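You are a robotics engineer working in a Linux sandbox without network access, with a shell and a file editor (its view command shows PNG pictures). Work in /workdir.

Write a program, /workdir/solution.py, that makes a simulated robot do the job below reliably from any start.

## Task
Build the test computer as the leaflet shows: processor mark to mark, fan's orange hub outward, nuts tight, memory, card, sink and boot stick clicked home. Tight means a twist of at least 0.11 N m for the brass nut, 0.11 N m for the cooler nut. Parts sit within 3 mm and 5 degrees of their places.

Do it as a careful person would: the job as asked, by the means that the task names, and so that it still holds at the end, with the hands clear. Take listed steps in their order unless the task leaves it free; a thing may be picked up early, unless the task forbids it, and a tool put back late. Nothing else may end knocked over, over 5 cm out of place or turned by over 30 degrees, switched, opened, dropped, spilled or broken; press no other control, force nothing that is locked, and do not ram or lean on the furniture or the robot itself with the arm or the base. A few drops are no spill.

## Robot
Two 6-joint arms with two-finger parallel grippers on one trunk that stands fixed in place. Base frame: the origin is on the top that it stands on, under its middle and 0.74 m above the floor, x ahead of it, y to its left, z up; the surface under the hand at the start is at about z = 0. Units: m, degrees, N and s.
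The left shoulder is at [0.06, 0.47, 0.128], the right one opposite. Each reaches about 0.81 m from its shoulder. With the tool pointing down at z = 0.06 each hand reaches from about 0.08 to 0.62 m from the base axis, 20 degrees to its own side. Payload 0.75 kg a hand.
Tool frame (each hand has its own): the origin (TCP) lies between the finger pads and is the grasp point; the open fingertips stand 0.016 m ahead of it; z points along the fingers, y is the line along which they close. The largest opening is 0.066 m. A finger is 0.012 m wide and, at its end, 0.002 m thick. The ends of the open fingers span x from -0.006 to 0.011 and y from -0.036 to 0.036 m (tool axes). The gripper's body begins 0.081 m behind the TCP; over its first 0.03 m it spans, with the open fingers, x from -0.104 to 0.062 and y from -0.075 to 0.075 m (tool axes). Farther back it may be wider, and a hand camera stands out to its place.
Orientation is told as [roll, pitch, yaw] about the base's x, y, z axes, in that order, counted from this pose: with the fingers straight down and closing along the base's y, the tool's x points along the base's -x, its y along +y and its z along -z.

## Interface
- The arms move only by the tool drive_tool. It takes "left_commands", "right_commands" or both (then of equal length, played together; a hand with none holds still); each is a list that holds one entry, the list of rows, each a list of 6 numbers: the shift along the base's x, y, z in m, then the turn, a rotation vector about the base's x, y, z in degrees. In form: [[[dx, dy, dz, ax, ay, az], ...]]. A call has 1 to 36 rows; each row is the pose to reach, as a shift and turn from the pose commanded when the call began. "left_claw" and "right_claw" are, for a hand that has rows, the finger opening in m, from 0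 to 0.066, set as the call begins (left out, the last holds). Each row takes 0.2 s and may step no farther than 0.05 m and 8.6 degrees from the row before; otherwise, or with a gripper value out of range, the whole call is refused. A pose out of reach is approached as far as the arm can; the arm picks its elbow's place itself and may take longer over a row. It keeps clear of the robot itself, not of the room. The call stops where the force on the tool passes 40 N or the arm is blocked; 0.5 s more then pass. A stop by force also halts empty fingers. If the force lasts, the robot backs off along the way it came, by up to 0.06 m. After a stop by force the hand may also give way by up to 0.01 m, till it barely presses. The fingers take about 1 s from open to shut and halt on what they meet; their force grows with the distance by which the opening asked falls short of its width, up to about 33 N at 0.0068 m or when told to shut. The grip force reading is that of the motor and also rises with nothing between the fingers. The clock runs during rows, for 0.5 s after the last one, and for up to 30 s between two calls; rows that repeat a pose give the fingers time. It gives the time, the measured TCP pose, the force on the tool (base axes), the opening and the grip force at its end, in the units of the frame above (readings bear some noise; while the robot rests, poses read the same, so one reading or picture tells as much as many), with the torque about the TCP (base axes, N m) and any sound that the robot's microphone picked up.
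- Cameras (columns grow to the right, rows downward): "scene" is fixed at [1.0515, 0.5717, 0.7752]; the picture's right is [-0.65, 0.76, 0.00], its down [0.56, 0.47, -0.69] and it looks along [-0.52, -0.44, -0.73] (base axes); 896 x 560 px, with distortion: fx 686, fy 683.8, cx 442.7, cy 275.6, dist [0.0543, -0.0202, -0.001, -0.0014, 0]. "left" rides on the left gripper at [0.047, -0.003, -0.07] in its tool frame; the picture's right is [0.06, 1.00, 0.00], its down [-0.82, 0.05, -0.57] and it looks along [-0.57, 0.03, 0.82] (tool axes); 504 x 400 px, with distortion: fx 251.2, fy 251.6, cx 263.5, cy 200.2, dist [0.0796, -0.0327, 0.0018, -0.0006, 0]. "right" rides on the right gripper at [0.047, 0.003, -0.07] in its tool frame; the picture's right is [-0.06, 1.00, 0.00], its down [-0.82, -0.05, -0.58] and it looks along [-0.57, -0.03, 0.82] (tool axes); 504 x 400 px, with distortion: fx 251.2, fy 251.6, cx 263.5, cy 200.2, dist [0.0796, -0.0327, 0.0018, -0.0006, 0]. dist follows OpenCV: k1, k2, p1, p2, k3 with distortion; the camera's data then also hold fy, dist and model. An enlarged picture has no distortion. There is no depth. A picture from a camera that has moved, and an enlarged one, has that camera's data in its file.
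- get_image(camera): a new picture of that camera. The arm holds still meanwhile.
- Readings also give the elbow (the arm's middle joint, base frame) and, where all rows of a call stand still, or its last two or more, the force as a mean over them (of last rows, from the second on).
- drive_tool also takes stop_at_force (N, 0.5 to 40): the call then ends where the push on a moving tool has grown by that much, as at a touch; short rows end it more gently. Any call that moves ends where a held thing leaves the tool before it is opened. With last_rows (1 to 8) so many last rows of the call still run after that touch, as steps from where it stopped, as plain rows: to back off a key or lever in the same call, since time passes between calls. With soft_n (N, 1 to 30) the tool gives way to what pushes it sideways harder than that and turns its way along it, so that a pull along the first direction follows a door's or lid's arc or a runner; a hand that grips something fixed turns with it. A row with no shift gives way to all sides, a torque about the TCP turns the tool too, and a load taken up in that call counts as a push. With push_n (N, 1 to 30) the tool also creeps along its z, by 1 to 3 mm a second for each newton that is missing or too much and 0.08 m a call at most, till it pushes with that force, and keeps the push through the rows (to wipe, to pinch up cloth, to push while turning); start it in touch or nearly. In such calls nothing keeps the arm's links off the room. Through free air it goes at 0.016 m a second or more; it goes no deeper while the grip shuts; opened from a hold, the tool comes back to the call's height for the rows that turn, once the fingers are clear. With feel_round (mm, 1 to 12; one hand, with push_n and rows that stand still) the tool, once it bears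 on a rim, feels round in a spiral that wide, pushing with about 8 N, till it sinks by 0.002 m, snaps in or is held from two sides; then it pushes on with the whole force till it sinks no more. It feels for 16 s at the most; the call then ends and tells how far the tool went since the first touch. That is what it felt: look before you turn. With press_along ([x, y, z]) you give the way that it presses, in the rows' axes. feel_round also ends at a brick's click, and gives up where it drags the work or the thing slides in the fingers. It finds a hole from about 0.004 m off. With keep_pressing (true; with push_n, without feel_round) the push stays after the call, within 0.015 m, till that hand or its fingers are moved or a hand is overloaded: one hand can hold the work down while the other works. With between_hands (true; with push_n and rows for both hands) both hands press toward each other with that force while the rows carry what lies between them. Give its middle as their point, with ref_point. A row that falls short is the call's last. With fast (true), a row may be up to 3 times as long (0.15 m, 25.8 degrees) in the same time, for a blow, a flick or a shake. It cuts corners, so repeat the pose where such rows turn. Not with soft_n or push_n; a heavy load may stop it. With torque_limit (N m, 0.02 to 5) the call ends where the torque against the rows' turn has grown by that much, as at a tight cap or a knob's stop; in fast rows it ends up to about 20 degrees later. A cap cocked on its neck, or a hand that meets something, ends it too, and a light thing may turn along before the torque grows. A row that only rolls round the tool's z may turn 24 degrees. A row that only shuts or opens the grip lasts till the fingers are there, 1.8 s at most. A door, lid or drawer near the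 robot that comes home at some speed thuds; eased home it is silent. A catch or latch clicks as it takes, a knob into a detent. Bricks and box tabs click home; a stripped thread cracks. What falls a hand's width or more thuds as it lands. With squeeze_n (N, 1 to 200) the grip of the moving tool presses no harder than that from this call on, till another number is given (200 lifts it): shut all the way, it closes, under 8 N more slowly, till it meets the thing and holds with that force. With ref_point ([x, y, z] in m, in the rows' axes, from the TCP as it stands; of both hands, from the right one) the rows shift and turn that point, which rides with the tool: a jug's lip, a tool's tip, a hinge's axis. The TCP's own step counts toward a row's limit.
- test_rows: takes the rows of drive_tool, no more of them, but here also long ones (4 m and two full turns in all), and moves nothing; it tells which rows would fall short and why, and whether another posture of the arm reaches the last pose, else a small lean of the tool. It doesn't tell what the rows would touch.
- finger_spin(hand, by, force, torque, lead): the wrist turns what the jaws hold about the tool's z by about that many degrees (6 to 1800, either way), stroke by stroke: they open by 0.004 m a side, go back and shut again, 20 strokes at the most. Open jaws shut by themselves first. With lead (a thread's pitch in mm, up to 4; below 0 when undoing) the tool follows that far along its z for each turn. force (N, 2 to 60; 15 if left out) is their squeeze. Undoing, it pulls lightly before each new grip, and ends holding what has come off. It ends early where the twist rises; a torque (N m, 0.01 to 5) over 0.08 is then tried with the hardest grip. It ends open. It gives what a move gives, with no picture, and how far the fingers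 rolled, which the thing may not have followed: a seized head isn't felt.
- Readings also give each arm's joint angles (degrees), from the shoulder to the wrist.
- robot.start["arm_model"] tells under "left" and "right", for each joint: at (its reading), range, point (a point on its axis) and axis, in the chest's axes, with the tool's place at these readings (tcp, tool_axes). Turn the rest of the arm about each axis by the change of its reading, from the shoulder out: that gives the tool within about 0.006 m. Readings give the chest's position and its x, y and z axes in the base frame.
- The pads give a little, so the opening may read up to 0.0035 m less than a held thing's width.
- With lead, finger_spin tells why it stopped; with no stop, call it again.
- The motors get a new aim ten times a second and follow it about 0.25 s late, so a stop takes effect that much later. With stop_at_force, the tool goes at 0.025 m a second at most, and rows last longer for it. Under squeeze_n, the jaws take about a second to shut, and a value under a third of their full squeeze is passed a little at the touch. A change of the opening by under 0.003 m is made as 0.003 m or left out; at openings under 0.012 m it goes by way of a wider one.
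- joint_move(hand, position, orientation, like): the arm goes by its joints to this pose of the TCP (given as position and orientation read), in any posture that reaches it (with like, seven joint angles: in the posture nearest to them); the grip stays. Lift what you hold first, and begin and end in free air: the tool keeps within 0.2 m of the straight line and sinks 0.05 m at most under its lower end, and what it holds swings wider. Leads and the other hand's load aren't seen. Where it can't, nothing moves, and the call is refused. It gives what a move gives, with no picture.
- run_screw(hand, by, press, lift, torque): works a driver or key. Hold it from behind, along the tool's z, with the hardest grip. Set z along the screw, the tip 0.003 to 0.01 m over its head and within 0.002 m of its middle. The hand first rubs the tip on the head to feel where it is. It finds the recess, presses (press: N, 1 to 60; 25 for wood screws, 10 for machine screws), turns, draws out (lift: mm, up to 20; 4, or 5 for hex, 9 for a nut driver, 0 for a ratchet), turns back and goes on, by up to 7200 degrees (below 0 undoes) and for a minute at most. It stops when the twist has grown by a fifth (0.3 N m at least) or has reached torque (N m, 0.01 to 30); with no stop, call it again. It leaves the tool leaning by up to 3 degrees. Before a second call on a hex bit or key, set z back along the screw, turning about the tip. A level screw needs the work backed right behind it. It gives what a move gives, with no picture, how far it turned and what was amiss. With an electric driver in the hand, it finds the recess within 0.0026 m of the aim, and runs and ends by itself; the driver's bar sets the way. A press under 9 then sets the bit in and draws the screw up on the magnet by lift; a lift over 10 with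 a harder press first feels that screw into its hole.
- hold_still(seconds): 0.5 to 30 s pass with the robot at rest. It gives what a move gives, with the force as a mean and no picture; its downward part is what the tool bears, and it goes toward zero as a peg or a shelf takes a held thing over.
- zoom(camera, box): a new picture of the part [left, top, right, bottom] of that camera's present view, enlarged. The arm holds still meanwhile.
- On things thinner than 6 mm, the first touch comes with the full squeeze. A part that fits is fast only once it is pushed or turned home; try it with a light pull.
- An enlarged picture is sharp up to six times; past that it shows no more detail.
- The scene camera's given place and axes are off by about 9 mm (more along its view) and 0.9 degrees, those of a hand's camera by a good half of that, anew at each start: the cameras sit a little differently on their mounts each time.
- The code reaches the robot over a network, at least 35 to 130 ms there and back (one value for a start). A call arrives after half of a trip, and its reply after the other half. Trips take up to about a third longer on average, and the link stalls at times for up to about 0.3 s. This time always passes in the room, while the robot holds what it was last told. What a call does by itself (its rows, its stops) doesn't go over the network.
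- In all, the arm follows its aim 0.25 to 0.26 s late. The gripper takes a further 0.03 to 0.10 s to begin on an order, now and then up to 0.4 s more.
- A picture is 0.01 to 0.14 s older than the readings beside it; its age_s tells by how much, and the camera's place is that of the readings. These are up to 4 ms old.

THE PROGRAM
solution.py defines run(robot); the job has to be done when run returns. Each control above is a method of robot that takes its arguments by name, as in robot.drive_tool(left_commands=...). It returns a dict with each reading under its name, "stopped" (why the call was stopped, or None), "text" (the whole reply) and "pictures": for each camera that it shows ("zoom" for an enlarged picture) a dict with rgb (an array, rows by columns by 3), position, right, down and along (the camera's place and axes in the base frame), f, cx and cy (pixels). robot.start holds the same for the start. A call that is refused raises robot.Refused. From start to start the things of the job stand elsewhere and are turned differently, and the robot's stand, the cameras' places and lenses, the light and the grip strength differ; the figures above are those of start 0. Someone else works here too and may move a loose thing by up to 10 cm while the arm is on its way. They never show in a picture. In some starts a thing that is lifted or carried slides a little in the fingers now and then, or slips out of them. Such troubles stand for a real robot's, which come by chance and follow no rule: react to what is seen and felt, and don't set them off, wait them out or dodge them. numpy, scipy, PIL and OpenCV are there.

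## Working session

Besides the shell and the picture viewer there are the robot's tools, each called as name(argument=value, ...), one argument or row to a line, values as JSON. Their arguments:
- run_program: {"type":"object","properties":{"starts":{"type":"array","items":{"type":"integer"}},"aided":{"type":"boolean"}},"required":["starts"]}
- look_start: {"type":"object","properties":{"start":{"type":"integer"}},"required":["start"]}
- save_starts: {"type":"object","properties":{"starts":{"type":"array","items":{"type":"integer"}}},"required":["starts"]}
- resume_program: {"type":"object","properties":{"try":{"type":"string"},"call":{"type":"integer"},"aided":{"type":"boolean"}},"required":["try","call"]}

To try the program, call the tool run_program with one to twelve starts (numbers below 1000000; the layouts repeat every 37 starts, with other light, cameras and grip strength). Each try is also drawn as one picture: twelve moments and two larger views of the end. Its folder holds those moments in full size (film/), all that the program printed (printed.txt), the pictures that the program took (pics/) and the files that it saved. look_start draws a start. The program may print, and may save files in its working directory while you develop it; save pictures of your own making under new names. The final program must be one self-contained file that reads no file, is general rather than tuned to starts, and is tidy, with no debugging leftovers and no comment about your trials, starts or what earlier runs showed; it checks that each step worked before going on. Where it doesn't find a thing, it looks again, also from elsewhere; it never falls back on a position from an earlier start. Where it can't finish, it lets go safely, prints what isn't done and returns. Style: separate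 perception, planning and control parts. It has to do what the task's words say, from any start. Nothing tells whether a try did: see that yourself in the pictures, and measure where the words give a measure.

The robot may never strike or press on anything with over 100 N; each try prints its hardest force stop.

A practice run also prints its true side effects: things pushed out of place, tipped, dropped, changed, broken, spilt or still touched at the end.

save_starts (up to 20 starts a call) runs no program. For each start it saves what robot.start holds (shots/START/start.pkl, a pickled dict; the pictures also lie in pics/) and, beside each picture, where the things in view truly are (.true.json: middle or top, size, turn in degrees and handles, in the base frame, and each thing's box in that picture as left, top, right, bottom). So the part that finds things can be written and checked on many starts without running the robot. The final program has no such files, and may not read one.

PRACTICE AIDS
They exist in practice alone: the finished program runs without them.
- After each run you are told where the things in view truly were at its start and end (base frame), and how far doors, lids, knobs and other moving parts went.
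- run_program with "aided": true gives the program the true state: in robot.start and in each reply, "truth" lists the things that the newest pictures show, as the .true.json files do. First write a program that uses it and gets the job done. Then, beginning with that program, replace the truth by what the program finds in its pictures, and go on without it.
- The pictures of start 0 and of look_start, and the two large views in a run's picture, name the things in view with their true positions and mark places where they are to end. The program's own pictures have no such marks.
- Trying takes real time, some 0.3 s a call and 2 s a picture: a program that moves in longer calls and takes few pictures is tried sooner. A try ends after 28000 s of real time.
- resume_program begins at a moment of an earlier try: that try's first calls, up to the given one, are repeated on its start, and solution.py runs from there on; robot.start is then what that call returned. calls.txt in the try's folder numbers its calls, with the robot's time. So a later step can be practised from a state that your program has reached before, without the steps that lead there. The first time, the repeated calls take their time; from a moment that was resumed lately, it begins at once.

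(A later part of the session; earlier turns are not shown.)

run_program(
  starts=[2,39,76,8],
)

```text
start 2: the program ran to its end; ended at 279 s after 281 calls; force stops 0; side effects: none; picture: runs/013_start2/film.png
truly, at the start (base frame, m): test frame middle [0.4, 0.04, 0.074], turned 90.0 degrees; main board middle [0.467, -0.28, 0.035], turned 90.0 degrees; coin cell middle [0.547, 0.452, 0.014], turned 90.0 degrees; test processor middle [0.483, 0.275, 0.014], turned 90.0 degrees; contact frame middle [0.407, 0.28, 0.015], turned 90.0 degrees; tower cooler middle [0.31, 0.415, 0.058], turned 90.0 degrees; cooler fan middle [0.208, 0.301, 0.04], turned -110.0 degrees; slim drive middle [0.41, 0.34, 0.054], turned 90.0 degrees; slim drive middle [0.41, 0.38, 0.054], turned 90.0 degrees; brass nut middle [0.584, 0.329, 0.007], turned -36.0 degrees; brass nut middle [0.545, 0.299, 0.011], turned 90.0 degrees; chipset sink middle [0.51, 0.342, 0.013], turned -87.0 degrees; cooler nut middle [0.545, 0.373, 0.011], turned 90.0 degrees; cooler nut middle [0.587, 0.397, 0.007], turned -74.0 degrees; memory stick middle [0.445, 0.421, 0.024], turned 90.0 degrees; memory stick middle [0.445, 0.459, 0.024], turned 90.0 degrees
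truly, at the end (base frame, m): test frame middle [0.4, 0.04, 0.074], turned 90.0 degrees; main board middle [0.401, -0.002, 0.041], turned 90.0 degrees; coin cell middle [0.483, -0.007, 0.037], turned 90.0 degrees; test processor middle [0.422, -0.002, 0.032], turned 92.0 degrees; contact frame middle [0.42, -0.002, 0.029], turned -89.0 degrees; tower cooler middle [0.31, 0.415, 0.058], turned 90.0 degrees; cooler fan middle [0.208, 0.301, 0.04], turned -110.0 degrees; slim drive middle [0.41, 0.34, 0.054], turned 90.0 degrees; slim drive middle [0.41, 0.38, 0.054], turned 90.0 degrees; brass nut middle [0.584, 0.329, 0.007], turned -36.0 degrees; brass nut middle [0.545, 0.299, 0.011], turned 90.0 degrees; chipset sink middle [0.479, 0.043, 0.036], turned 90.0 degrees; cooler nut middle [0.545, 0.373, 0.011], turned 90.0 degrees; cooler nut middle [0.587, 0.397, 0.007], turned -74.0 degrees; memory stick middle [0.445, 0.421, 0.024], turned 90.0 degrees; memory stick middle [0.445, 0.459, 0.024], turned 90.0 degrees
5 Trouble("the processor doesn't go into its place")

start 39: the program ran to its end; ended at 399 s after 367 calls; force stops 0; side effects: none; picture: runs/013_start39/film.png
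truly, at the start (base frame, m): test frame middle [0.4, 0.04, 0.074], turned 90.0 degrees; main board middle [0.467, -0.28, 0.035], turned 90.0 degrees; coin cell middle [0.547, 0.452, 0.014], turned 90.0 degrees; test processor middle [0.483, 0.275, 0.014], turned 90.0 degrees; contact frame middle [0.407, 0.28, 0.015], turned 90.0 degrees; tower cooler middle [0.31, 0.415, 0.058], turned 90.0 degrees; cooler fan middle [0.208, 0.301, 0.04], turned -110.0 degrees; slim drive middle [0.41, 0.34, 0.054], turned 90.0 degrees; slim drive middle [0.41, 0.38, 0.054], turned 90.0 degrees; brass nut middle [0.584, 0.329, 0.007], turned -36.0 degrees; brass nut middle [0.545, 0.299, 0.011], turned 90.0 degrees; chipset sink middle [0.51, 0.342, 0.013], turned -87.0 degrees; cooler nut middle [0.545, 0.373, 0.011], turned 90.0 degrees; cooler nut middle [0.587, 0.397, 0.007], turned -74.0 degrees; memory stick middle [0.445, 0.421, 0.024], turned 90.0 degrees; memory stick middle [0.445, 0.459, 0.024], turned 90.0 degrees
truly, at the end (base frame, m): test frame middle [0.4, 0.04, 0.074], turned 90.0 degrees; main board middle [0.4, -0.002, 0.041], turned 90.0 degrees; coin cell middle [0.547, 0.452, 0.014], turned 90.0 degrees; test processor middle [0.483, 0.275, 0.014], turned 90.0 degrees; contact frame middle [0.407, 0.28, 0.015], turned 90.0 degrees; tower cooler middle [0.31, 0.415, 0.058], turned 90.0 degrees; cooler fan middle [0.208, 0.301, 0.04], turned -110.0 degrees; slim drive middle [0.41, 0.34, 0.054], turned 90.0 degrees; slim drive middle [0.41, 0.38, 0.054], turned 90.0 degrees; brass nut middle [0.584, 0.329, 0.007], turned -36.0 degrees; brass nut middle [0.545, 0.299, 0.011], turned 90.0 degrees; chipset sink middle [0.51, 0.342, 0.013], turned -87.0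 degrees; cooler nut middle [0.545, 0.373, 0.011], turned 90.0 degrees; cooler nut middle [0.587, 0.397, 0.007], turned -74.0 degrees; memory stick middle [0.421, -0.088, 0.048], turned 90.0 degrees; memory stick middle [0.421, -0.106, 0.048], turned 90.0 degrees

start 76: the program ran to its end; ended at 603 s after 394 calls; force stops 0; side effects: none; picture: runs/013_start76/film.png
truly, at the start (base frame, m): test frame middle [0.4, 0.04, 0.074], turned 90.0 degrees; main board middle [0.467, -0.28, 0.035], turned 90.0 degrees; coin cell middle [0.547, 0.452, 0.014], turned 90.0 degrees; test processor middle [0.483, 0.275, 0.014], turned 90.0 degrees; contact frame middle [0.407, 0.28, 0.015], turned 90.0 degrees; tower cooler middle [0.31, 0.415, 0.058], turned 90.0 degrees; cooler fan middle [0.208, 0.301, 0.04], turned -110.0 degrees; slim drive middle [0.41, 0.34, 0.054], turned 90.0 degrees; slim drive middle [0.41, 0.38, 0.054], turned 90.0 degrees; brass nut middle [0.584, 0.329, 0.007], turned -36.0 degrees; brass nut middle [0.545, 0.299, 0.011], turned 90.0 degrees; chipset sink middle [0.51, 0.342, 0.013], turned -87.0 degrees; cooler nut middle [0.545, 0.373, 0.011], turned 90.0 degrees; cooler nut middle [0.587, 0.397, 0.007], turned -74.0 degrees; memory stick middle [0.445, 0.421, 0.024], turned 90.0 degrees; memory stick middle [0.445, 0.459, 0.024], turned 90.0 degrees
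truly, at the end (base frame, m): test frame middle [0.4, 0.04, 0.074], turned 90.0 degrees; main board middle [0.4, -0.002, 0.041], turned 90.0 degrees; coin cell middle [0.547, 0.452, 0.014], turned 90.0 degrees; test processor middle [0.483, 0.275, 0.014], turned 90.0 degrees; contact frame middle [0.407, 0.28, 0.015], turned 90.0 degrees; tower cooler middle [0.421, -0.001, 0.086], turned 90.0 degrees; cooler fan middle [0.42, -0.034, 0.1], turned 90.0 degrees; slim drive middle [0.455, 0.155, 0.066], turned 90.0 degrees; slim drive middle [0.41, 0.38, 0.054], turned 90.0 degrees; brass nut middle [0.584, 0.329, 0.007], turned -36.0 degrees; brass nut middle [0.545, 0.299, 0.011], turned 90.0 degrees; chipset sink middle [0.51, 0.342, 0.013], turned -87.0 degrees; cooler nut middle [0.545, 0.373, 0.011], turned 90.0 degrees; cooler nut middle [0.419, -0.054, 0.05], turned -160.0 degrees; memory stick middle [0.445, 0.421, 0.024], turned 90.0 degrees; memory stick middle [0.445, 0.459, 0.024], turned 90.0 degrees

start 8: the program ran to its end; ended at 378 s after 239 calls; force stops 0; side effects: none; picture: runs/013_start8/film.png
truly, at the start (base frame, m): test frame middle [0.45, 0.04, 0.074], turned 90.0 degrees; main board middle [0.517, -0.28, 0.035], turned 90.0 degrees; coin cell middle [0.597, 0.452, 0.014], turned 90.0 degrees; test processor middle [0.533, 0.275, 0.014], turned 90.0 degrees; contact frame middle [0.457, 0.28, 0.015], turned 90.0 degrees; tower cooler middle [0.36, 0.415, 0.058], turned 90.0 degrees; cooler fan middle [0.196, 0.311, 0.04], turned -44.0 degrees; slim drive middle [0.46, 0.34, 0.054], turned 90.0 degrees; slim drive middle [0.46, 0.38, 0.054], turned 90.0 degrees; brass nut middle [0.524, 0.547, 0.007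], turned 76.0 degrees; brass nut middle [0.595, 0.299, 0.011], turned 90.0 degrees; chipset sink middle [0.378, 0.323, 0.013], turned -168.0 degrees; cooler nut middle [0.635, 0.459, 0.007], turned -64.0 degrees; cooler nut middle [0.595, 0.41, 0.011], turned 90.0 degrees; memory stick middle [0.495, 0.421, 0.024], turned 90.0 degrees; memory stick middle [0.495, 0.459, 0.024], turned 90.0 degrees
truly, at the end (base frame, m): test frame middle [0.401, 0.029, 0.074], turned 90.0 degrees; main board middle [0.402, -0.012, 0.041], turned 90.0 degrees; coin cell middle [0.597, 0.452, 0.014], turned 90.0 degrees; test processor middle [0.533, 0.275, 0.014], turned 90.0 degrees; contact frame middle [0.457, 0.28, 0.015], turned 90.0 degrees; tower cooler middle [0.36, 0.415, 0.058], turned 90.0 degrees; cooler fan middle [0.196, 0.311, 0.04], turned -44.0 degrees; slim drive middle [0.46, 0.34, 0.054], turned 90.0 degrees; slim drive middle [0.455, 0.175, 0.066], turned 90.0 degrees; brass nut middle [0.322, -0.113, 0.032], turned 178.0 degrees; brass nut middle [0.595, 0.299, 0.011], turned 90.0 degrees; chipset sink middle [0.378, 0.323, 0.013], turned -168.0 degrees; cooler nut middle [0.635, 0.459, 0.007], turned -64.0 degrees; cooler nut middle [0.595, 0.41, 0.011], turned 90.0 degrees; memory stick middle [0.495, 0.421, 0.024], turned 90.0 degrees; memory stick middle [0.495, 0.459, 0.024], turned 90.0 degrees
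```

```bash
cd /workdir && grep -v '#' runs/013_start2/log.txt | cut -c1-150 | sed 's/  */ /g' | head -150
```

```text
[16 29] ===== 0 main board
[16 29] ROUTE main board [('r', 1, 15), ('r', 3, 15)] False
[23 39] at grasp 2.18 [-4.16 -4.75 6.3 ]
[24 41] grip main board 44.0 44.5 33.1
[25 42] lifted [-0.2 -0.11 -8.6 ] 44.0
[29 46] sight [0 1 1 1] [-3.9 1.4 21. -0.9 0.5 0.6]
[32 47] sight [0 1 1 1] [ 0.8 -1. 12.6 -0.4 0.3 -0.3]
[37 52] peck 0 0.62
[38 52] lower 5.0 1 [ 0.1 1.4 8.6 0.4 -0.1 0.1] [-2.23 -3.48 0.2 ]
[39 53] lower 5.0 5 [ 0.1 -0.5 2. -0.3 0.1 -0.1] [-2.85 -4.97 -1.1 ]
[40 54] lower -0.5 4 [ 0.1 -0.3 1.8 -0.3 0.1 -0.1] [ 1. 0.19 -1.5 ]
[44 56] PLACED main board False [-0.5 -0.1 1. -0. 0.1 0. ]
[44 56] ===== 3 coin cell
[44 56] ROUTE coin cell [('l', 1, 0), ('l', 4, 30)] False
[52 72] at grasp 0.97 [ 4.3 0.16 -3.3 ]
[53 73] grip coin cell 1.9 3.2 32.7
[54 74] lifted [-0. -0.6 -4.7] 1.9
[58 78] sight [1 1 1 0] [ 0.9 2.1 22.8 0.5 -0.4 0.1]
[63 81] sight [1 1 1 0] [0.7 0.4 9.7 0.3 0.5 0.7]
[68 86] peck 0 0.39
[69 86] lower 4.0 1 [ 1.5 -0.8 8.5 -0.3 -0.4 -0.1] [-8.04 7.87 3.88]
[70 87] lower 4.0 5 [ 1.5 -0.9 8.5 -0.5 -0.3 -0.4] [-4.08 4.04 7.99]
[73 88] sight [1 1 1 0] [ 2.2 -1.3 16.1 -0.8 -0.7 -0.2]
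[78 92] peck 1 0.86
[79 93] lower 4.0 1 [ 0.1 -0.1 2.1 -0.4 0.2 -0.6] [-1.8 0.72 1.9 ]
[80 94] lower -0.5 4 [ 0.2 -0.6 1.4 -0.5 0.3 -0.6] [-7.55 7.27 6.08]
[84 97] PLACED coin cell False [-0.2 -0.3 0.2 -0.8 0.4 -0.4]
[84 97] ===== 4 chipset sink
[84 97] ROUTE chipset sink [('l', 2, 23), ('l', 3, 22)] False
[93 110] at grasp 0.67 [-3.19 1.03 -2.01]
[94 112] grip chipset sink 22.7 24.0 32.6
[95 113] lifted [-0.28 0.9 -3.4 ] 22.7
[99 120] sight [1 1 1 1] [ 0.8 -1.1 19.7 -1.1 0. -0. ]
[102 122] sight [1 1 1 0] [-0.7 0.2 8.4 -0.4 0.8 -0.4]
[107 126] peck 0 0.89
[108 127] lower 0.0 1 [ 0.2 -0.5 1.9 -0.5 0.5 -0.5] [-8.93 8.58 3.37]
[109 128] lower 0.0 5 [ 0.4 -0.6 1.8 -0.5 0.5 -0.3] [-0.02 1.2 8.4 ]
[112 129] sight [1 1 1 1] [-0.2 -0.1 7.7 -0.7 0.6 0.1]
[117 133] peck 1 1.32
[118 134] lower 0.0 1 [ 0.5 -0.5 2.9 -1. 0.1 -0.4] [-1.99 3.52 5.09]
[119 135] lower 0.0 5 [ 0.5 -0.5 2.9 -1. 0.3 -0.5] [-8.95 8.48 8.17]
[125 140] peck 2 0.81
[126 141] lower 0.0 1 [ 2.1 -0.6 4.7 -1.1 -0.4 0. ] [-9.54 9.49 6.17]
[127 142] lower 0.0 5 [ 2.1 -0.7 4.7 -1.1 -0.2 -0.2] [-4.2 3.44 8.89]
[133 146] peck 3 1.47
[134 147] lower 0.0 1 [ 0.3 -0.2 1.5 -0.5 0.2 -0.1] [-3.18 3.93 5.69]
[135 148] lower -0.5 4 [ 0.3 -0.4 1.4 -0.5 0.1 -0.1] [-4.49 4.24 8.78]
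[136 149] push 8 [ 0.1 -0.2 -0. -0. -0. -0. ] [-1.03 1.11 11.1 ]
[137 150] push 12 [ 0.2 -0.2 -0.1 -0. 0.1 -0.1] [-5.48 6.15 11.98]
[138 150] push 16 [ 0.2 -0.2 -0.3 -0.1 0.1 -0.3] [-6.8 5.86 16.18]
[139 151] push 20 [ 0.2 -0.3 -0.3 -0.1 0.2 -0.2] [-2.53 3.63 19.29]
[140 152] TEXT heard: snap
[140 152] push 24 [-0.1 -0.2 -1.2 0. 0.4 -0.3] [-2.05 3.22 23.39]
[144 154] PLACED chipset sink True [0.3 0.1 0.4 0.1 0.1 0. ]
[144 154] ===== 5 processor
[144 154] ROUTE processor [('l', 1, 15), ('l', 3, 15)] False
[151 162] at grasp 0.61 [-0.1 -0.2 -1.1]
[152 164] grip processor 34.6 32.9 32.9
[153 165] lifted [ 0.62 0.59 -4.5 ] 34.6
[157 168] sight [1 1 1 0] [-0.7 -0.9 15.8 -0. -0.5 0.3]
[160 170] sight [1 1 1 0] [ 0.2 -0.6 8.1 0.8 -0.3 -0.1]
[165 175] peck 0 0.58
[166 176] lower -1.0 1 [ 0. -0.3 1.5 1. -0. 0. ] [-4.06 5.04 2.69]
[167 177] lower -1.0 5 [ 0.2 -0.6 1.5 1.1 0. 0. ] [-1. 2.51 7.7 ]
[170 177] sight [1 1 1 1] [ 0.3 0.4 2.2 1.3 -0.3 0. ]
[175 182] peck 1 0.43
[176 183] lower -1.0 1 [ 0.8 -0.7 3.5 1. -0.7 -0.1] [-3.56 5.73 4.39]
[177 184] lower -1.0 5 [ 0.9 -0.8 3. 1. -0.7 -0.1] [-1.21 2.81 11.7 ]
[183 189] peck 2 1.24
[184 189] lower -1.0 1 [ 0.1 0.1 1.6 0.7 0.3 -0. ] [-3.49 2.83 3.99]
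[185 190] lower -1.0 5 [ 0.1 0.1 1.2 0.8 0.2 -0. ] [-0.42 0.8 7.4 ]
[189 193] peck 3 0.4
[190 194] lower -1.0 1 [ 0.5 -0.1 2.6 0.5 0.3 -0.1] [-2.29 3.42 5.29]
[191 195] lower -1.0 5 [ 0.2 0.4 1.4 0.5 0.4 -0. ] [ 2.35 -3.32 6.41]
[196 199] peck 4 0.45
[197 200] lower -1.0 1 [ 0.1 -2.3 2.8 -0.1 0.4 -0.2] [-2.88 3.73 4.29]
[198 200] lower -1.0 5 [-0.2 -2.4 2.1 -0.3 0.3 -0.1] [ 5.42 -6.75 7.62]
[203 204] peck 5 0.34
[204 205] lower -1.0 1 [ 0.4 -2.5 2.2 -0.5 -0.1 0.1] [-4.68 3.94 5.98]
[205 206] lower -1.0 5 [ 0.4 -2.4 2.2 -0.2 -0.1 -0. ] [-6.18 5.66 8.78]
[208 207] sight [1 0 1 1] [-0.3 0.1 2.5 -0.3 0.1 -0.3]
[213 212] peck 6 0.75
[214 213] lower -1.0 1 [ 0.4 0.6 1.9 -0.4 -0.3 0.1] [-4.08 4.94 6.19]
[215 214] lower -1.0 5 [ 0.4 0.5 1.7 -0.4 -0.3 0.1] [-3.59 4.03 9.29]
[220 218] peck 7 0.33
[221 218] lower -1.0 1 [ 0.1 0.1 2.1 -0.7 -0. 0.1] [-6.44 8.16 5.38]
[222 219] lower -1.0 5 [ 0.1 -0. 2.1 -0.8 -0. -0.2] [-1.01 2.01 9.8 ]
[228 224] peck 8 0.91
[229 225] lower -1.0 1 [-0.1 -1. 2.3 -1.3 0.5 -0.1] [-5.66 6.35 4.48]
[230 226] lower -1.0 5 [-0.1 -0.9 2.4 -0.7 -0.3 0.1] [-0.52 2.51 13.4 ]
[233 228] peck 9 0.38
[234 229] lower -1.0 1 [ 0.2 -2.8 2.4 -1.2 -0. 0.2] [ 0.77 -0.71 7.8 ]
[235 230] lower -1.0 5 [ 0.2 -2.9 2.4 -1.2 -0.1 0. ] [-0.82 1.31 10.2 ]
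[241 234] peck 10 0.59
[242 235] lower -1.0 1 [ 1. -2.4 2.5 -1. -0.7 0.2] [-3.98 4.24 7.09]
[243 236] lower -1.0 5 [ 0.9 -2.4 2.5 -1. -0.6 0.2] [ 0.47 -0.1 11. ]
[249 241] peck 11 0.8
[250 242] lower -1.0 1 [ 1.2 -1.1 2.5 -0.4 -1.2 0.2] [-1.4 1.91 6.8 ]
[251 243] lower -1.0 5 [ 1.3 -1.1 2.4 -0.5 -1. 0.4] [-5.17 5.95 8.68]
[252 243] FAILED in bring
 return seat, skills.set_in(part, seat, last)
 ~~~~~~~~~~~~~^^^^^^^^^^^^^^^^^^
 File "/workdir/src/i_skills.py", line 175, in set_in
 self.enter(hand, part, seat)
 ~~~~~~~~~~^^^^^^^^^^^^^^^^^^
 File "/workdir/src/i_skills.py", line 164, in enter
 raise Trouble(f"the {part.name} doesn't go into its place")
src.Trouble: the processor doesn't go into its place

[254 246] ===== 6 contact frame
[254 246] ROUTE contact frame [('l', 1, 15), ('l', 3, 15)] False
[261 258] at grasp 1.13 [ 1.7 -0.41 -0.49]
[262 259] grip contact frame 54.8 56.0 32.8
[263 260] lifted [ 1.01 -0.01 -3.8 ] 54.8
[267 268] sight [1 1 1 1] [-0.8 -1.1 19.1 -0.7 -0.5 -0.2]
[270 269] sight [1 1 1 1] [-0.3 -0.6 9.1 0.1 -0.4 -0.3]
[275 274] peck 0 0.78
[276 275] lower 0.7 1 [-0. -1. 1.5 0.1 -0.3 0.1] [0.89 0.09 2.4 ]
[277 276] lower -0.5 4 [ 0. -0.5 -0.2 0.3 -0.1 0.3] [-4.96 6.34 4.58]
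[281 278] PLACED contact frame False [-0.1 -0.4 -0.5 0. 0. 0.3]
```

```bash
cd /workdir && for r in 2 39 76 8; do stat -c '%y %n' runs/013_start$r/ov/000.jpg runs/013_start$r/log.txt | cut -c12-19,36-; done; grep -v '#' runs/013_start39/log.txt | cut -c1-150 | sed 's/  */ /g' | grep -v -E 'peck|lower' | tail -n +9 | head -90
```

```text
20:29:10 runs/013_start2/ov/000.jpg
20:45:02 runs/013_start2/log.txt
20:29:09 runs/013_start39/ov/000.jpg
20:51:53 runs/013_start39/log.txt
20:29:11 runs/013_start76/ov/000.jpg
21:04:29 runs/013_start76/log.txt
20:29:10 runs/013_start8/ov/000.jpg
20:49:30 runs/013_start8/log.txt
[40 55] ===== 11 memory stick
[40 55] ROUTE memory stick [('l', 2, 30), ('l', 1, 44), ('r', 1, 44), ('r', 3, 22)] True
[47 69] at grasp 0.64 [ 0.51 -0.59 -4. ]
[48 70] grip memory stick 5.5 6.6 32.9
[49 71] lifted [-0.59 0.81 -4.6 ] 5.5
[56 83] meet 0.66 [ 0.4 0.3 -1. ] [ 1.79 -2.11 3.1 ]
[60 86] meet 0.99 [-0.9 0.9 -1.7] [ 1.79 -2.11 3.1 ]
[61 87] grip memory stick 5.5 6.6 33.0
[69 104] sight [1 1 1 1] [ 0.1 2.5 22.6 0.6 -0.7 -0. ]
[73 106] sight [1 1 1 1] [ 0.4 0.1 8.1 -0.7 -0.3 -0.1]
[81 114] push 8 [-0.6 0.3 -0.8 -0.2 0. 0.1] [-3.22 -5.62 7.78]
[82 114] push 12 [-0.6 0.3 -0.8 -0.3 0.1 0.1] [-3.94 -4.13 12.98]
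[83 115] push 16 [-0.6 0.5 -0.7 -0.5 0.1 0.1] [-2.64 -4.13 15.38]
[84 116] push 20 [-0.5 0.5 -0.8 -0.5 0.1 0.1] [-2.55 -3.44 18.09]
[85 117] push 24 [-0.5 0.5 -0.8 -0.6 0.2 0.1] [-1.56 -3.45 21.79]
[89 119] PLACED memory stick False [-0. 0.1 0.8 0.3 0.3 0. ]
[97 134] push 8 [-0.3 0.5 -0.2 0.2 0.2 -0.1] [-1.82 -1.72 8.69]
[98 135] push 12 [-0.6 -0.2 -0.4 -0. 0.3 0.1] [-3.53 -4.42 11.68]
[99 136] push 16 [-0.1 0.5 -0.7 0.2 0.2 0.1] [-2.34 -2.33 15.09]
[100 137] push 20 [ 0. 0.4 -0.8 0.1 0.2 0.1] [-1.95 -1.84 18.39]
[101 138] TEXT heard: snap
[101 138] push 24 [ 0.1 -0.3 -1.5 -0.2 0.4 0.2] [-4.45 -3.84 19.68]
[103 139] PRESSED memory stick True [ 0.3 0.3 1.3 0.3 -0. 0. ]
[103 139] ===== 12 memory stick
[103 139] ROUTE memory stick [('l', 1, 23), ('l', 1, 35), ('r', 1, 35), ('r', 5, 30)] True
[111 151] at grasp 1.16 [ 1.31 1.01 -3.99]
[112 152] grip memory stick 5.5 6.6 33.2
[113 154] lifted [ 0.41 0.81 -4.2 ] 5.5
[120 165] meet 0.31 [1. 2.2 0.81] [ 5.1 -7.5 0.6]
[123 167] meet 0.88 [-0.1 -0.4 1.6] [ 5.1 -7.5 0.6]
[124 168] grip memory stick 5.5 6.6 33.5
[132 185] sight [1 1 1 1] [ 0. -1.4 19. -0. 0.3 0.5]
[135 187] sight [1 1 1 1] [-0.3 -0.2 10.7 0.3 0.7 0. ]
[143 194] push 8 [-0.3 -0.1 -1. -0.2 0.1 -0.1] [-1.02 -0.71 6.7 ]
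[144 195] push 12 [-0.5 -0.1 -1.4 -0.2 0.1 -0.1] [-3.33 -4.82 11.08]
[145 196] push 16 [-0.4 -0.1 -1.4 -0.2 0.1 -0.1] [-2.15 -2.03 17.69]
[146 197] push 20 [-0.4 0. -1.4 -0.2 0.2 -0.3] [-2.75 -6.13 17.38]
[147 198] push 24 [-0.4 0. -1.3 -0.1 0.1 -0.7] [-0.36 -1.34 23.2 ]
[151 200] PLACED memory stick False [-0.2 0.1 0.7 -0.2 0.5 -0.1]
[161 217] push 8 [-0.4 0.2 -0.1 0.1 0.1 0. ] [-2.43 -1.92 9.19]
[162 218] push 12 [ 0. 0.5 -0.2 0.2 0. -0.1] [ 1.66 1.78 13.11]
[163 219] push 16 [ 0.1 0.5 -0.4 0.1 0.1 0. ] [-2.45 -3.13 16.09]
[164 219] push 20 [ 0.1 0.7 -0.5 -0. -0. 0.1] [ 0.04 0.06 19.8 ]
[165 220] push 24 [ 0.5 -0.3 -0.4 -0.2 -0.1 -0. ] [ 3.14 1.86 20.51]
[166 221] push 28 [ 0.4 -0.7 -0.4 -0.1 -0. -0. ] [-1.87 -2.14 24.79]
[167 222] push 32 [ 0.4 -0.7 -0.5 -0.1 -0. -0. ] [-3.58 -3.05 27.88]
[168 223] TEXT heard: snap
[168 223] push 36 [-0.5 -0.4 -1.3 -0.1 0.2 0. ] [-2.28 -1.65 29.19]
[170 224] PRESSED memory stick True [ 0.3 0.3 1.2 0.3 -0.1 -0. ]
[170 224] ===== 13 video card
[170 224] ROUTE video card [('r', 2, 23), ('r', 3, 23)] False
[175 230] at grasp 0.35 [ 2.2 0.8 -0.39]
[176 231] grip video card 30.4 30.8 33.2
[177 233] lifted [ 0.32 -0.59 -8.1 ] 30.4
[178 233] travel right 6 0.47
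[181 237] sight [1 1 1 0] [-1.2 0.3 24.5 0.5 0.8 0.1]
[188 242] sight [1 1 1 1] [ 1.8 2.7 9.4 1.7 0.4 -0. ]
[198 249] sight [1 1 1 1] [ 2.9 2. 11.3 1. -0.5 -0.6]
[238 284] push 8 [ 0.1 0.2 0.1 -0. 0.1 0.1] [-6.72 -7.8 4.87]
[239 284] push 12 [ 0.1 0.2 -0. -0.1 0.1 0.2] [-5.83 -8.21 8.87]
[240 285] push 16 [-0. 0.2 -0.1 -0.1 0.1 0.2] [-0.44 -1.53 15.1 ]
[241 286] push 20 [-0. 0.2 -1. -0.3 0.2 0.4] [-6.84 -7.72 14.77]
[242 287] TEXT heard: snap
[242 287] push 24 [-0. 0.1 -1.6 -0.6 0.4 0.4] [ -7.55 -11.32 15.56]
[246 290] PLACED video card True [ 0.4 -0.3 0.8 -0.3 -0.1 0.1]
[246 290] ===== 15 boot stick
[246 290] ROUTE boot stick [('l', 3, 45), ('l', 5, 45)] False
[254 304] at grasp 1.18 [-0.5 0.3 -0.5]
[255 305] grip boot stick 7.8 9.1 33.0
[256 306] lifted [ 0.11 0.91 -4.2 ] 7.8
[260 311] sight [1 1 1 1] [-0.5 -1.4 24.4 0.2 -0.4 -0.3]
[263 312] sight [1 1 1 1] [ 0. -0.9 14.8 1. -0.2 -0.4]
[273 320] sight [1 1 1 1] [0.4 0.7 6.7 0.6 0.2 0.2]
[313 353] sight [1 1 1 1] [ 0.4 0.4 9.7 0.6 0.2 -0.3]
[362 395] push 8 [-0. -0.2 -0.1 0. -0. -0. ] [-2.73 3.29 10.59]
[363 396] TEXT heard: snap
[363 396] push 12 [ 0.2 -0.3 -3.9 0.1 -0.2 -0.5] [-1.63 0.69 10.5 ]
[367 399] PLACED boot stick True [ 0.5 -0.1 1.7 -1.2 -0.2 -0. ]
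```

```bash
cd /workdir && grep -v '#' runs/013_start76/log.txt | cut -c1-150 | sed 's/  */ /g' | grep -v -E 'stroke' | tail -n +12 | head -100; grep stroke runs/013_start76/log.txt | awk '{printf "%s/%s/%s ",$4,$5,substr($6,1,1)}'; echo; grep -v '#' runs/013_start8/log.txt | cut -c1-150 | sed 's/  */ /g' | grep -v -E 'peck|lower|sight' | head -70
```

```text
[44 60] PLACED main board False [-1.3 -0.5 -1.1 0.1 0.2 -0. ]
[44 60] ===== 7 tower cooler
[44 60] ROUTE tower cooler [('l', 4, 45), ('l', 5, 45)] False
[52 77] at grasp 1.33 [-1.71 1.99 0.2 ]
[53 78] grip tower cooler 39.7 40.0 33.0
[54 80] lifted [ 1.41 1. -8. ] 39.7
[58 84] sight [1 1 1 0] [-0.7 -0.1 19.8 -0.1 1. -0.4]
[62 87] sight [1 1 1 0] [ 0.3 0.2 12.9 0.3 1. -0.2]
[67 92] peck 0 1.24
[68 93] lower 6.0 1 [ 0. -0.1 7.3 0.5 0.8 0.3] [-5.24 11.08 -3.31]
[69 94] lower 2.0 2 [ 0.2 -0.2 1.9 1.1 1.2 0.3] [-5.03 9.68 -3.61]
[70 94] lower -0.5 4 [ 0.8 -0.3 1.7 1. 1.1 0.3] [-4.13 8.18 0.99]
[74 97] PLACED tower cooler False [ 1.2 -1.1 0.8 0.2 -0. 0.1]
[74 97] ===== 9 cooler nut
[74 97] ROUTE cooler nut [('l', 2, 15), ('l', 3, 15), ('r', 2, 22), ('r', 4, 23)] False
[80 112] at grasp 0.45 [-2.8 -0.51 -0.61]
[81 114] grip cooler nut 14.9 15.7 33.1
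[82 115] lifted [ 0.61 -0.1 -3.5 ] 14.9
[85 120] sight [1 1] [-1.6 -1.7 12.9 0.2 -1. -0.1]
[88 123] lower -0.5 1.5 [-0.1 -0.1 -0.5 0.7 0.7 0.6] [-1.53 3.89 3.6 ]
[90 126] ROUTE cooler nut [('r', 2, 22), ('r', 4, 23)] False
[98 145] at grasp 0.62 [ 0.6 1.6 -1. ]
[99 146] grip cooler nut 14.9 15.7 33.1
[100 148] lifted [-0.99 -0. -4.4 ] 14.9
[105 159] sight [1 1 1 0] [ 0.7 -2.2 18.9 0.1 0.2 -0.4]
[108 161] sight [1 1 1 0] [ 0.4 0.1 12.3 0.1 0. 0.1]
[109 163] peck 0 0.31
[110 164] lower 3.2 1 [ 0.4 -0.3 5.1 -0.3 0.2 0.5] [-3.7 -4.71 6.09]
[111 164] lower 3.2 5 [ 0.4 -0.3 5.1 -0.3 0.3 0.7] [-4.31 -3.81 8.09]
[114 165] sight [1 1 1 0] [ 0.2 -0.6 5.3 -0.4 0.4 0.6]
[119 170] peck 1 1.02
[120 171] lower 3.2 1 [-0.2 -0.9 5. -0.8 0.7 1.4] [-5.09 -6.02 4.59]
[121 172] lower 3.2 5 [-0.1 -0.5 5. -0.7 0.6 1.7] [-6. -4.92 6.78]
[127 178] peck 2 1.64
[128 178] lower 3.2 1 [ 0.5 0.5 8.2 -0.7 0.7 2. ] [-2.81 -4.81 8.09]
[129 179] lower 3.2 5 [ 0.5 0.4 8.1 -0.2 0.3 1.7] [2.77 1.71 9.61]
[135 185] peck 3 0.65
[136 186] lower 3.2 1 [ 0.3 -0.3 5.3 -0.4 0.8 2. ] [-5.4 -4.32 3.68]
[137 186] lower 3.2 5 [ 0.2 -0.3 5.3 -0.3 0.8 2.2] [-3.11 -4.21 7.09]
[143 192] peck 4 0.57
[144 192] lower 3.2 1 [ 0.1 -0.4 5.1 -0.1 0.5 1.1] [-0.01 -1.7 5.1 ]
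[145 193] lower 3.2 5 [ 0.1 -0.5 5.1 -0.1 0.4 1.1] [-1.32 -1.6 7.9 ]
[151 198] peck 5 0.66
[152 199] lower 3.2 1 [ 0.2 -0.6 5.4 -0.6 0. 0.5] [-3.6 -3.31 3.59]
[153 200] lower 3.2 5 [ 0.2 -0.6 5.4 -0.6 0.1 0.4] [-2.41 -4.01 7.39]
[156 201] sight [1 1 1 0] [ 0.2 -0.7 4.9 -0.5 0.3 0.1]
[161 206] peck 6 1.27
[162 207] lower 3.2 1 [ 0.3 0.7 7.7 -0.3 0.3 0.6] [ -8.39 -10.32 7.68]
[163 208] lower 3.2 5 [ 0.5 0.6 7.5 -0.3 0.3 0.9] [-4.71 -6.81 12.29]
[169 213] peck 7 1.12
[170 214] lower 3.2 1 [-1.9 1.6 8.8 -0.3 0.8 2.5] [-1.91 -3.9 7.9 ]
[171 215] lower 3.2 5 [-1.7 2. 8.7 0.1 0.6 1.7] [3.86 2.91 9.61]
[177 220] peck 8 0.8
[178 221] lower 3.2 1 [ 0.3 -0.6 4.5 -0.8 0.7 1.8] [-1.21 -1.6 6.4 ]
[179 222] lower 2.0 2 [ 0.3 -0.5 4.5 -0.3 0.7 1.5] [5.17 3.62 5.81]
[180 223] lower 2.0 2 [ 0.3 -0.5 4.5 -0.3 0.6 1.7] [ 0.67 -0.9 9.6 ]
[181 224] lower 2.0 2 [ 0.3 -0.4 4.5 -0.2 0.7 1.7] [-0.12 -2.1 9.9 ]
[182 225] lower -0.5 4 [ 0.5 -0.2 4.5 -0.1 0.5 2.1] [-0.83 -2.9 12. ]
[187 227] PLACED cooler nut False [ 0.5 -0.4 4.1 -0. 0.5 2.2]
[187 227] STROKE right 52.5 52.6
[195 239] at grasp 0.89 [5.99 3.12 0.02]
[213 277] NUT 4.14 4.54 [ 0.4 -2. 4.5 0.5 2.1 -100.6]
[231 317] NUT 4.54 3.88 [ 0.1 -1.7 3.9 0.5 2. -102. ]
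[249 356] NUT 3.88 2.94 [ 0.4 -2.1 2.9 -0.3 1.5 -112.1]
[267 395] NUT 2.94 2.36 [ 0.6 -2.6 2.4 -0.4 0.1 -108.7]
[285 434] NUT 2.36 1.23 [ 0.5 -2.5 1.2 -0.2 0.3 -109. ]
[302 476] NUT 1.23 0.47 [ 0. -0.2 0.5 -0.3 0.1 -105.1]
[307 482] SCREWED cooler nut [ 0.4 -0.5 0.2 -0.1 0.4 -105.1]
[307 482] ===== 10 fan
[307 482] ROUTE fan [('l', 2, 30), ('l', 2, 30), ('r', 4, 30), ('r', 3, 30)] False
[308 488] travel left 9 12.09
[315 500] at grasp 0.62 [ 1.91 -1.7 -1. ]
[316 502] grip fan 24.2 25.0 32.9
[317 503] lifted [-1.49 -0.6 -5.1 ] 24.2
[318 503] travel left 21 9.53
[321 517] sight [1 1] [ 0.1 -3.1 15.2 -0.7 -0.6 -0.2]
[326 521] lower -0.5 1.5 [ 0.6 -1.3 0.8 -0.2 0.4 -0.1] [-1.21 2.6 3.9 ]
[328 524] ROUTE fan [('r', 5, 30), ('r', 3, 30)] False
[336 538] at grasp 1.92 [ 8.27 12.21 2.22]
[337 540] grip fan 24.2 25.0 32.9
[338 541] lifted [-3.48 -1.91 -4.81] 24.2
[339 541] travel right 13 2.49
[343 552] sight [1 1 1 1] [ 3.3 -7.8 59.4 0.2 -1.1 -0.6]
[346 554] sight [1 1 1 1] [-0.2 -2.3 48.1 -0.7 -0.7 0.2]
[351 559] peck 0 0.63
[352 560] lower 41.0 1 [ 0.2 1.1 42.7 -0.7 -0.9 0.2] [0.59 1.1 3.4 ]
[353 561] lower 41.0 5 [-1.9 0.3 40.2 -0.8 -0. 0.1] [-2.79 -3. -1.31]
[354 562] lower 12.0 2 [ 1.4 -0.1 17.7 -2.1 0.7 -0.6] [-5.59 -7.81 4.08]
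[355 563] lower 12.0 2 [ 1.5 -0. 14.8 -1.9 0.5 -0.6] [3.87 8.51 6.01]
[356 564] lower 12.0 2 [ 1.5 -0. 14.7 -1.9 0.6 -0.6] [-5.39 -8.41 1.08]
[357 565] lower 9.5 0 [ 1.6 -0.1 12.9 -2.1 0.3 -0.6] [3.08 6.7 3.31]
[362 567] PLACED fan False [ 1. 1.9 3.1 0.2 -0. 0.1]
[362 567] ===== 16 slim drive
[362 567] ROUTE slim drive [('l', 1, 8), ('l', 2, 8)] False
[370 583] at grasp 0.57 [ 2.51 -1.69 -2.7 ]
[371 584] grip slim drive 8.4 9.7 33.0
[372 585] lifted [-0.29 -0.4 -4.8 ] 8.4
[376 588] sight [1 1 0 1] [-0.2 1.1 45.3 0.9 -0.5 -0.2]
[379 590] sight [1 1 1 1] [ 0.6 1. 37.4 1.5 -0. 0.3]
[384 595] peck 0 1.47
4.14/-0.07/F 4.04/-0.04/F 3.93/0.03/F 3.83/-0.09/F 3.73/0.03/F 3.63/-0.05/F 3.53/-0.01/F 3.42/0.03/F 4.54/-0.07/F 4.44/-0.04/F 4.34/-0.07/F 4.23/0.0/F 4.13/-0.0/F 4.03/-0.12/F 3.93/-0.14/F 3.83/-0.07/F 3.88/0.03/F 3.78/-0.05/F 3.68/-0.06/F 3.58/-0.01/F 3.47/0.03/F 3.37/0.07/F 3.27/0.04/F 3.17/0.02/F 2.94/-0.07/F 2.83/-0.03/F 2.73/-0.08/F 2.63/-0.07/F 2.53/-0.11/F 2.43/0.08/F 2.32/-0.08/F 2.22/-0.05/F 2.36/-0.03/F 2.25/0.04/F 2.15/-0.06/F 2.05/0.0/F 1.95/-0.08/F 1.85/-0.06/F 1.74/0.02/F 1.64/-0.06/F 1.23/-0.0/F 1.13/0.03/T 1.02/-0.01/F 0.92/0.08/T 0.82/0.11/T 0.72/-0.03/F 0.62/0.07/T 0.51/0.01/T 0.47/0.07/T 
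[16 31] DRAG right [-35. -19. 0.]
[23 41] haul [-3.1 -3.93] [-19.64 2.36 -0.11] [15.4 12.71 0.88]
[24 42] haul [-7.3 -6.63] [-13.15 7.79 -0.22] [15.6 12.7 -0.72]
[25 42] haul [-10.13 -5.05] [-12.06 8. -0.31] [12.4 5.41 1.7 ]
[26 43] haul [-12.45 -2.96] [-11.07 8.31 -0.1 ] [ 8.8 -6.59 3.13]
[27 44] haul [-14.29 -0.33] [-10.57 8.21 -0.3 ] [10.6 -6.29 0.93]
[28 45] haul [-15.96 2.39] [-10.06 7.92 -0.29] [13.59 -7.97 8.04]
[29 46] haul [-17.51 5.07] [-5.55 4.8 0.72] [12.3 -7.79 1.24]
[30 46] haul [-18.21 6.9 ] [ 8.5 -3.89 1.37] [12.9 -4.09 1.43]
[34 49] frame [-49.1 -10.3 -0. -0. 0. 0.5]
[34 49] ===== 0 main board
[34 49] ROUTE main board [('r', 1, 8), ('r', 4, 7)] False
[41 58] at grasp 1.19 [-0.5 -0.5 0.7]
[42 59] grip main board 44.2 44.5 33.1
[43 60] lifted [ 0.7 0.38 -8.8 ] 44.2
[44 60] travel right 17 1.91
[63 78] PLACED main board False [ 0.3 0.5 -0.3 -0.1 0.1 -0.1]
[63 78] ===== 1 brass nut
[63 78] ROUTE brass nut [('l', 2, 23), ('l', 2, 23), ('r', 2, 15), ('r', 1, 15)] False
[71 91] at grasp 0.67 [ 0.3 0.69 -2.8 ]
[72 92] grip brass nut 14.8 15.7 32.8
[73 93] lifted [ 0.3 -0.51 -3.6 ] 14.8
[74 93] travel left 27 0.17
[81 108] ROUTE brass nut [('r', 2, 15), ('r', 1, 15)] False
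[89 123] at grasp 0.62 [-1.3 -1.5 -0.8]
[90 124] grip brass nut 14.8 15.7 32.9
[91 125] lifted [ 0.6 -0.71 -4.7 ] 14.8
[110 140] PLACED brass nut False [-0.5 -0.5 3.7 -0.1 0.4 -0.1]
[110 140] STROKE right 127.5 7.47
[117 148] at grasp 0.51 [-2.01 -2.39 1.4 ]
[118 152] stroke 3.7 0.04 False [ 7.31 6.98 -2.21]
[120 161] stroke 3.45 0.07 False [ 5.91 6.69 -1.71]
[122 169] stroke 3.2 0.01 False [ 5.91 6.09 -1.41]
[124 178] stroke 2.95 0.02 False [5.31 5.19 0.39]
[126 182] NUT 3.7 2.01 [ 0.2 0. 2. -0. 0.1 -60. ]
[127 187] stroke 2.01 0.02 False [ 5.91 5.29 -1.01]
[129 195] stroke 1.76 0.03 False [6.91 4.69 0.5 ]
[131 204] stroke 1.51 0.05 False [5.71 5.09 0.09]
[133 212] stroke 1.26 0.07 False [ 5.91 6.49 -0.81]
[135 217] NUT 2.01 0.62 [ 0.1 0.1 0.6 0. 0.1 -60. ]
[136 222] stroke 0.62 0.09 False [ 6.21 5.29 -0.61]
[138 230] stroke 0.37 0.04 False [4.8 4.1 1. ]
[140 239] stroke 0.12 0.03 False [ 5.51 4.89 -0.81]
[142 248] stroke 0.0 0.05 False [3.6 4.2 1.49]
[144 253] NUT 0.62 -0.24 [ 0.1 0. -0.2 0. 0.1 -60. ]
[145 258] stroke -0.24 0.02 False [ 4.41 5.09 -0.11]
[147 267] stroke 0.0 -0.01 False [ 5.81 4.49 -0.8 ]
[149 276] stroke 0.0 0.07 False [ 5.61 6.19 -0.31]
[151 285] stroke 0.0 0.07 False [4.8 3.2 1. ]
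[153 289] NUT -0.24 -0.5 [ 0.1 -0.1 -0.5 0.2 0. -60. ]
[154 294] stroke -0.5 0.11 True [ 5.11 5.59 -0.71]
[156 303] stroke 0.0 0.16 True [ 5.91 6.19 -1.31]
[158 312] stroke 0.0 0.11 True [6.71 6.29 0.19]
[162 314] SCREWED brass nut [ -0.4 -0.4 -0.2 0.3 -0.1 -59.9]
[162 314] ===== 17 slim drive
[162 314] ROUTE slim drive [('l', 1, 8), ('l', 1, 8)] False
[167 323] at grasp 0.26 [1.6 0. 2.4]
[168 324] grip slim drive 8.6 9.7 33.0
[169 325] lifted [-0.49 -0.51 -4.2 ] 8.6
[239 377] PLACED slim drive False [ 0.6 1.1 2.9 -0.1 0.1 -0.1]
```

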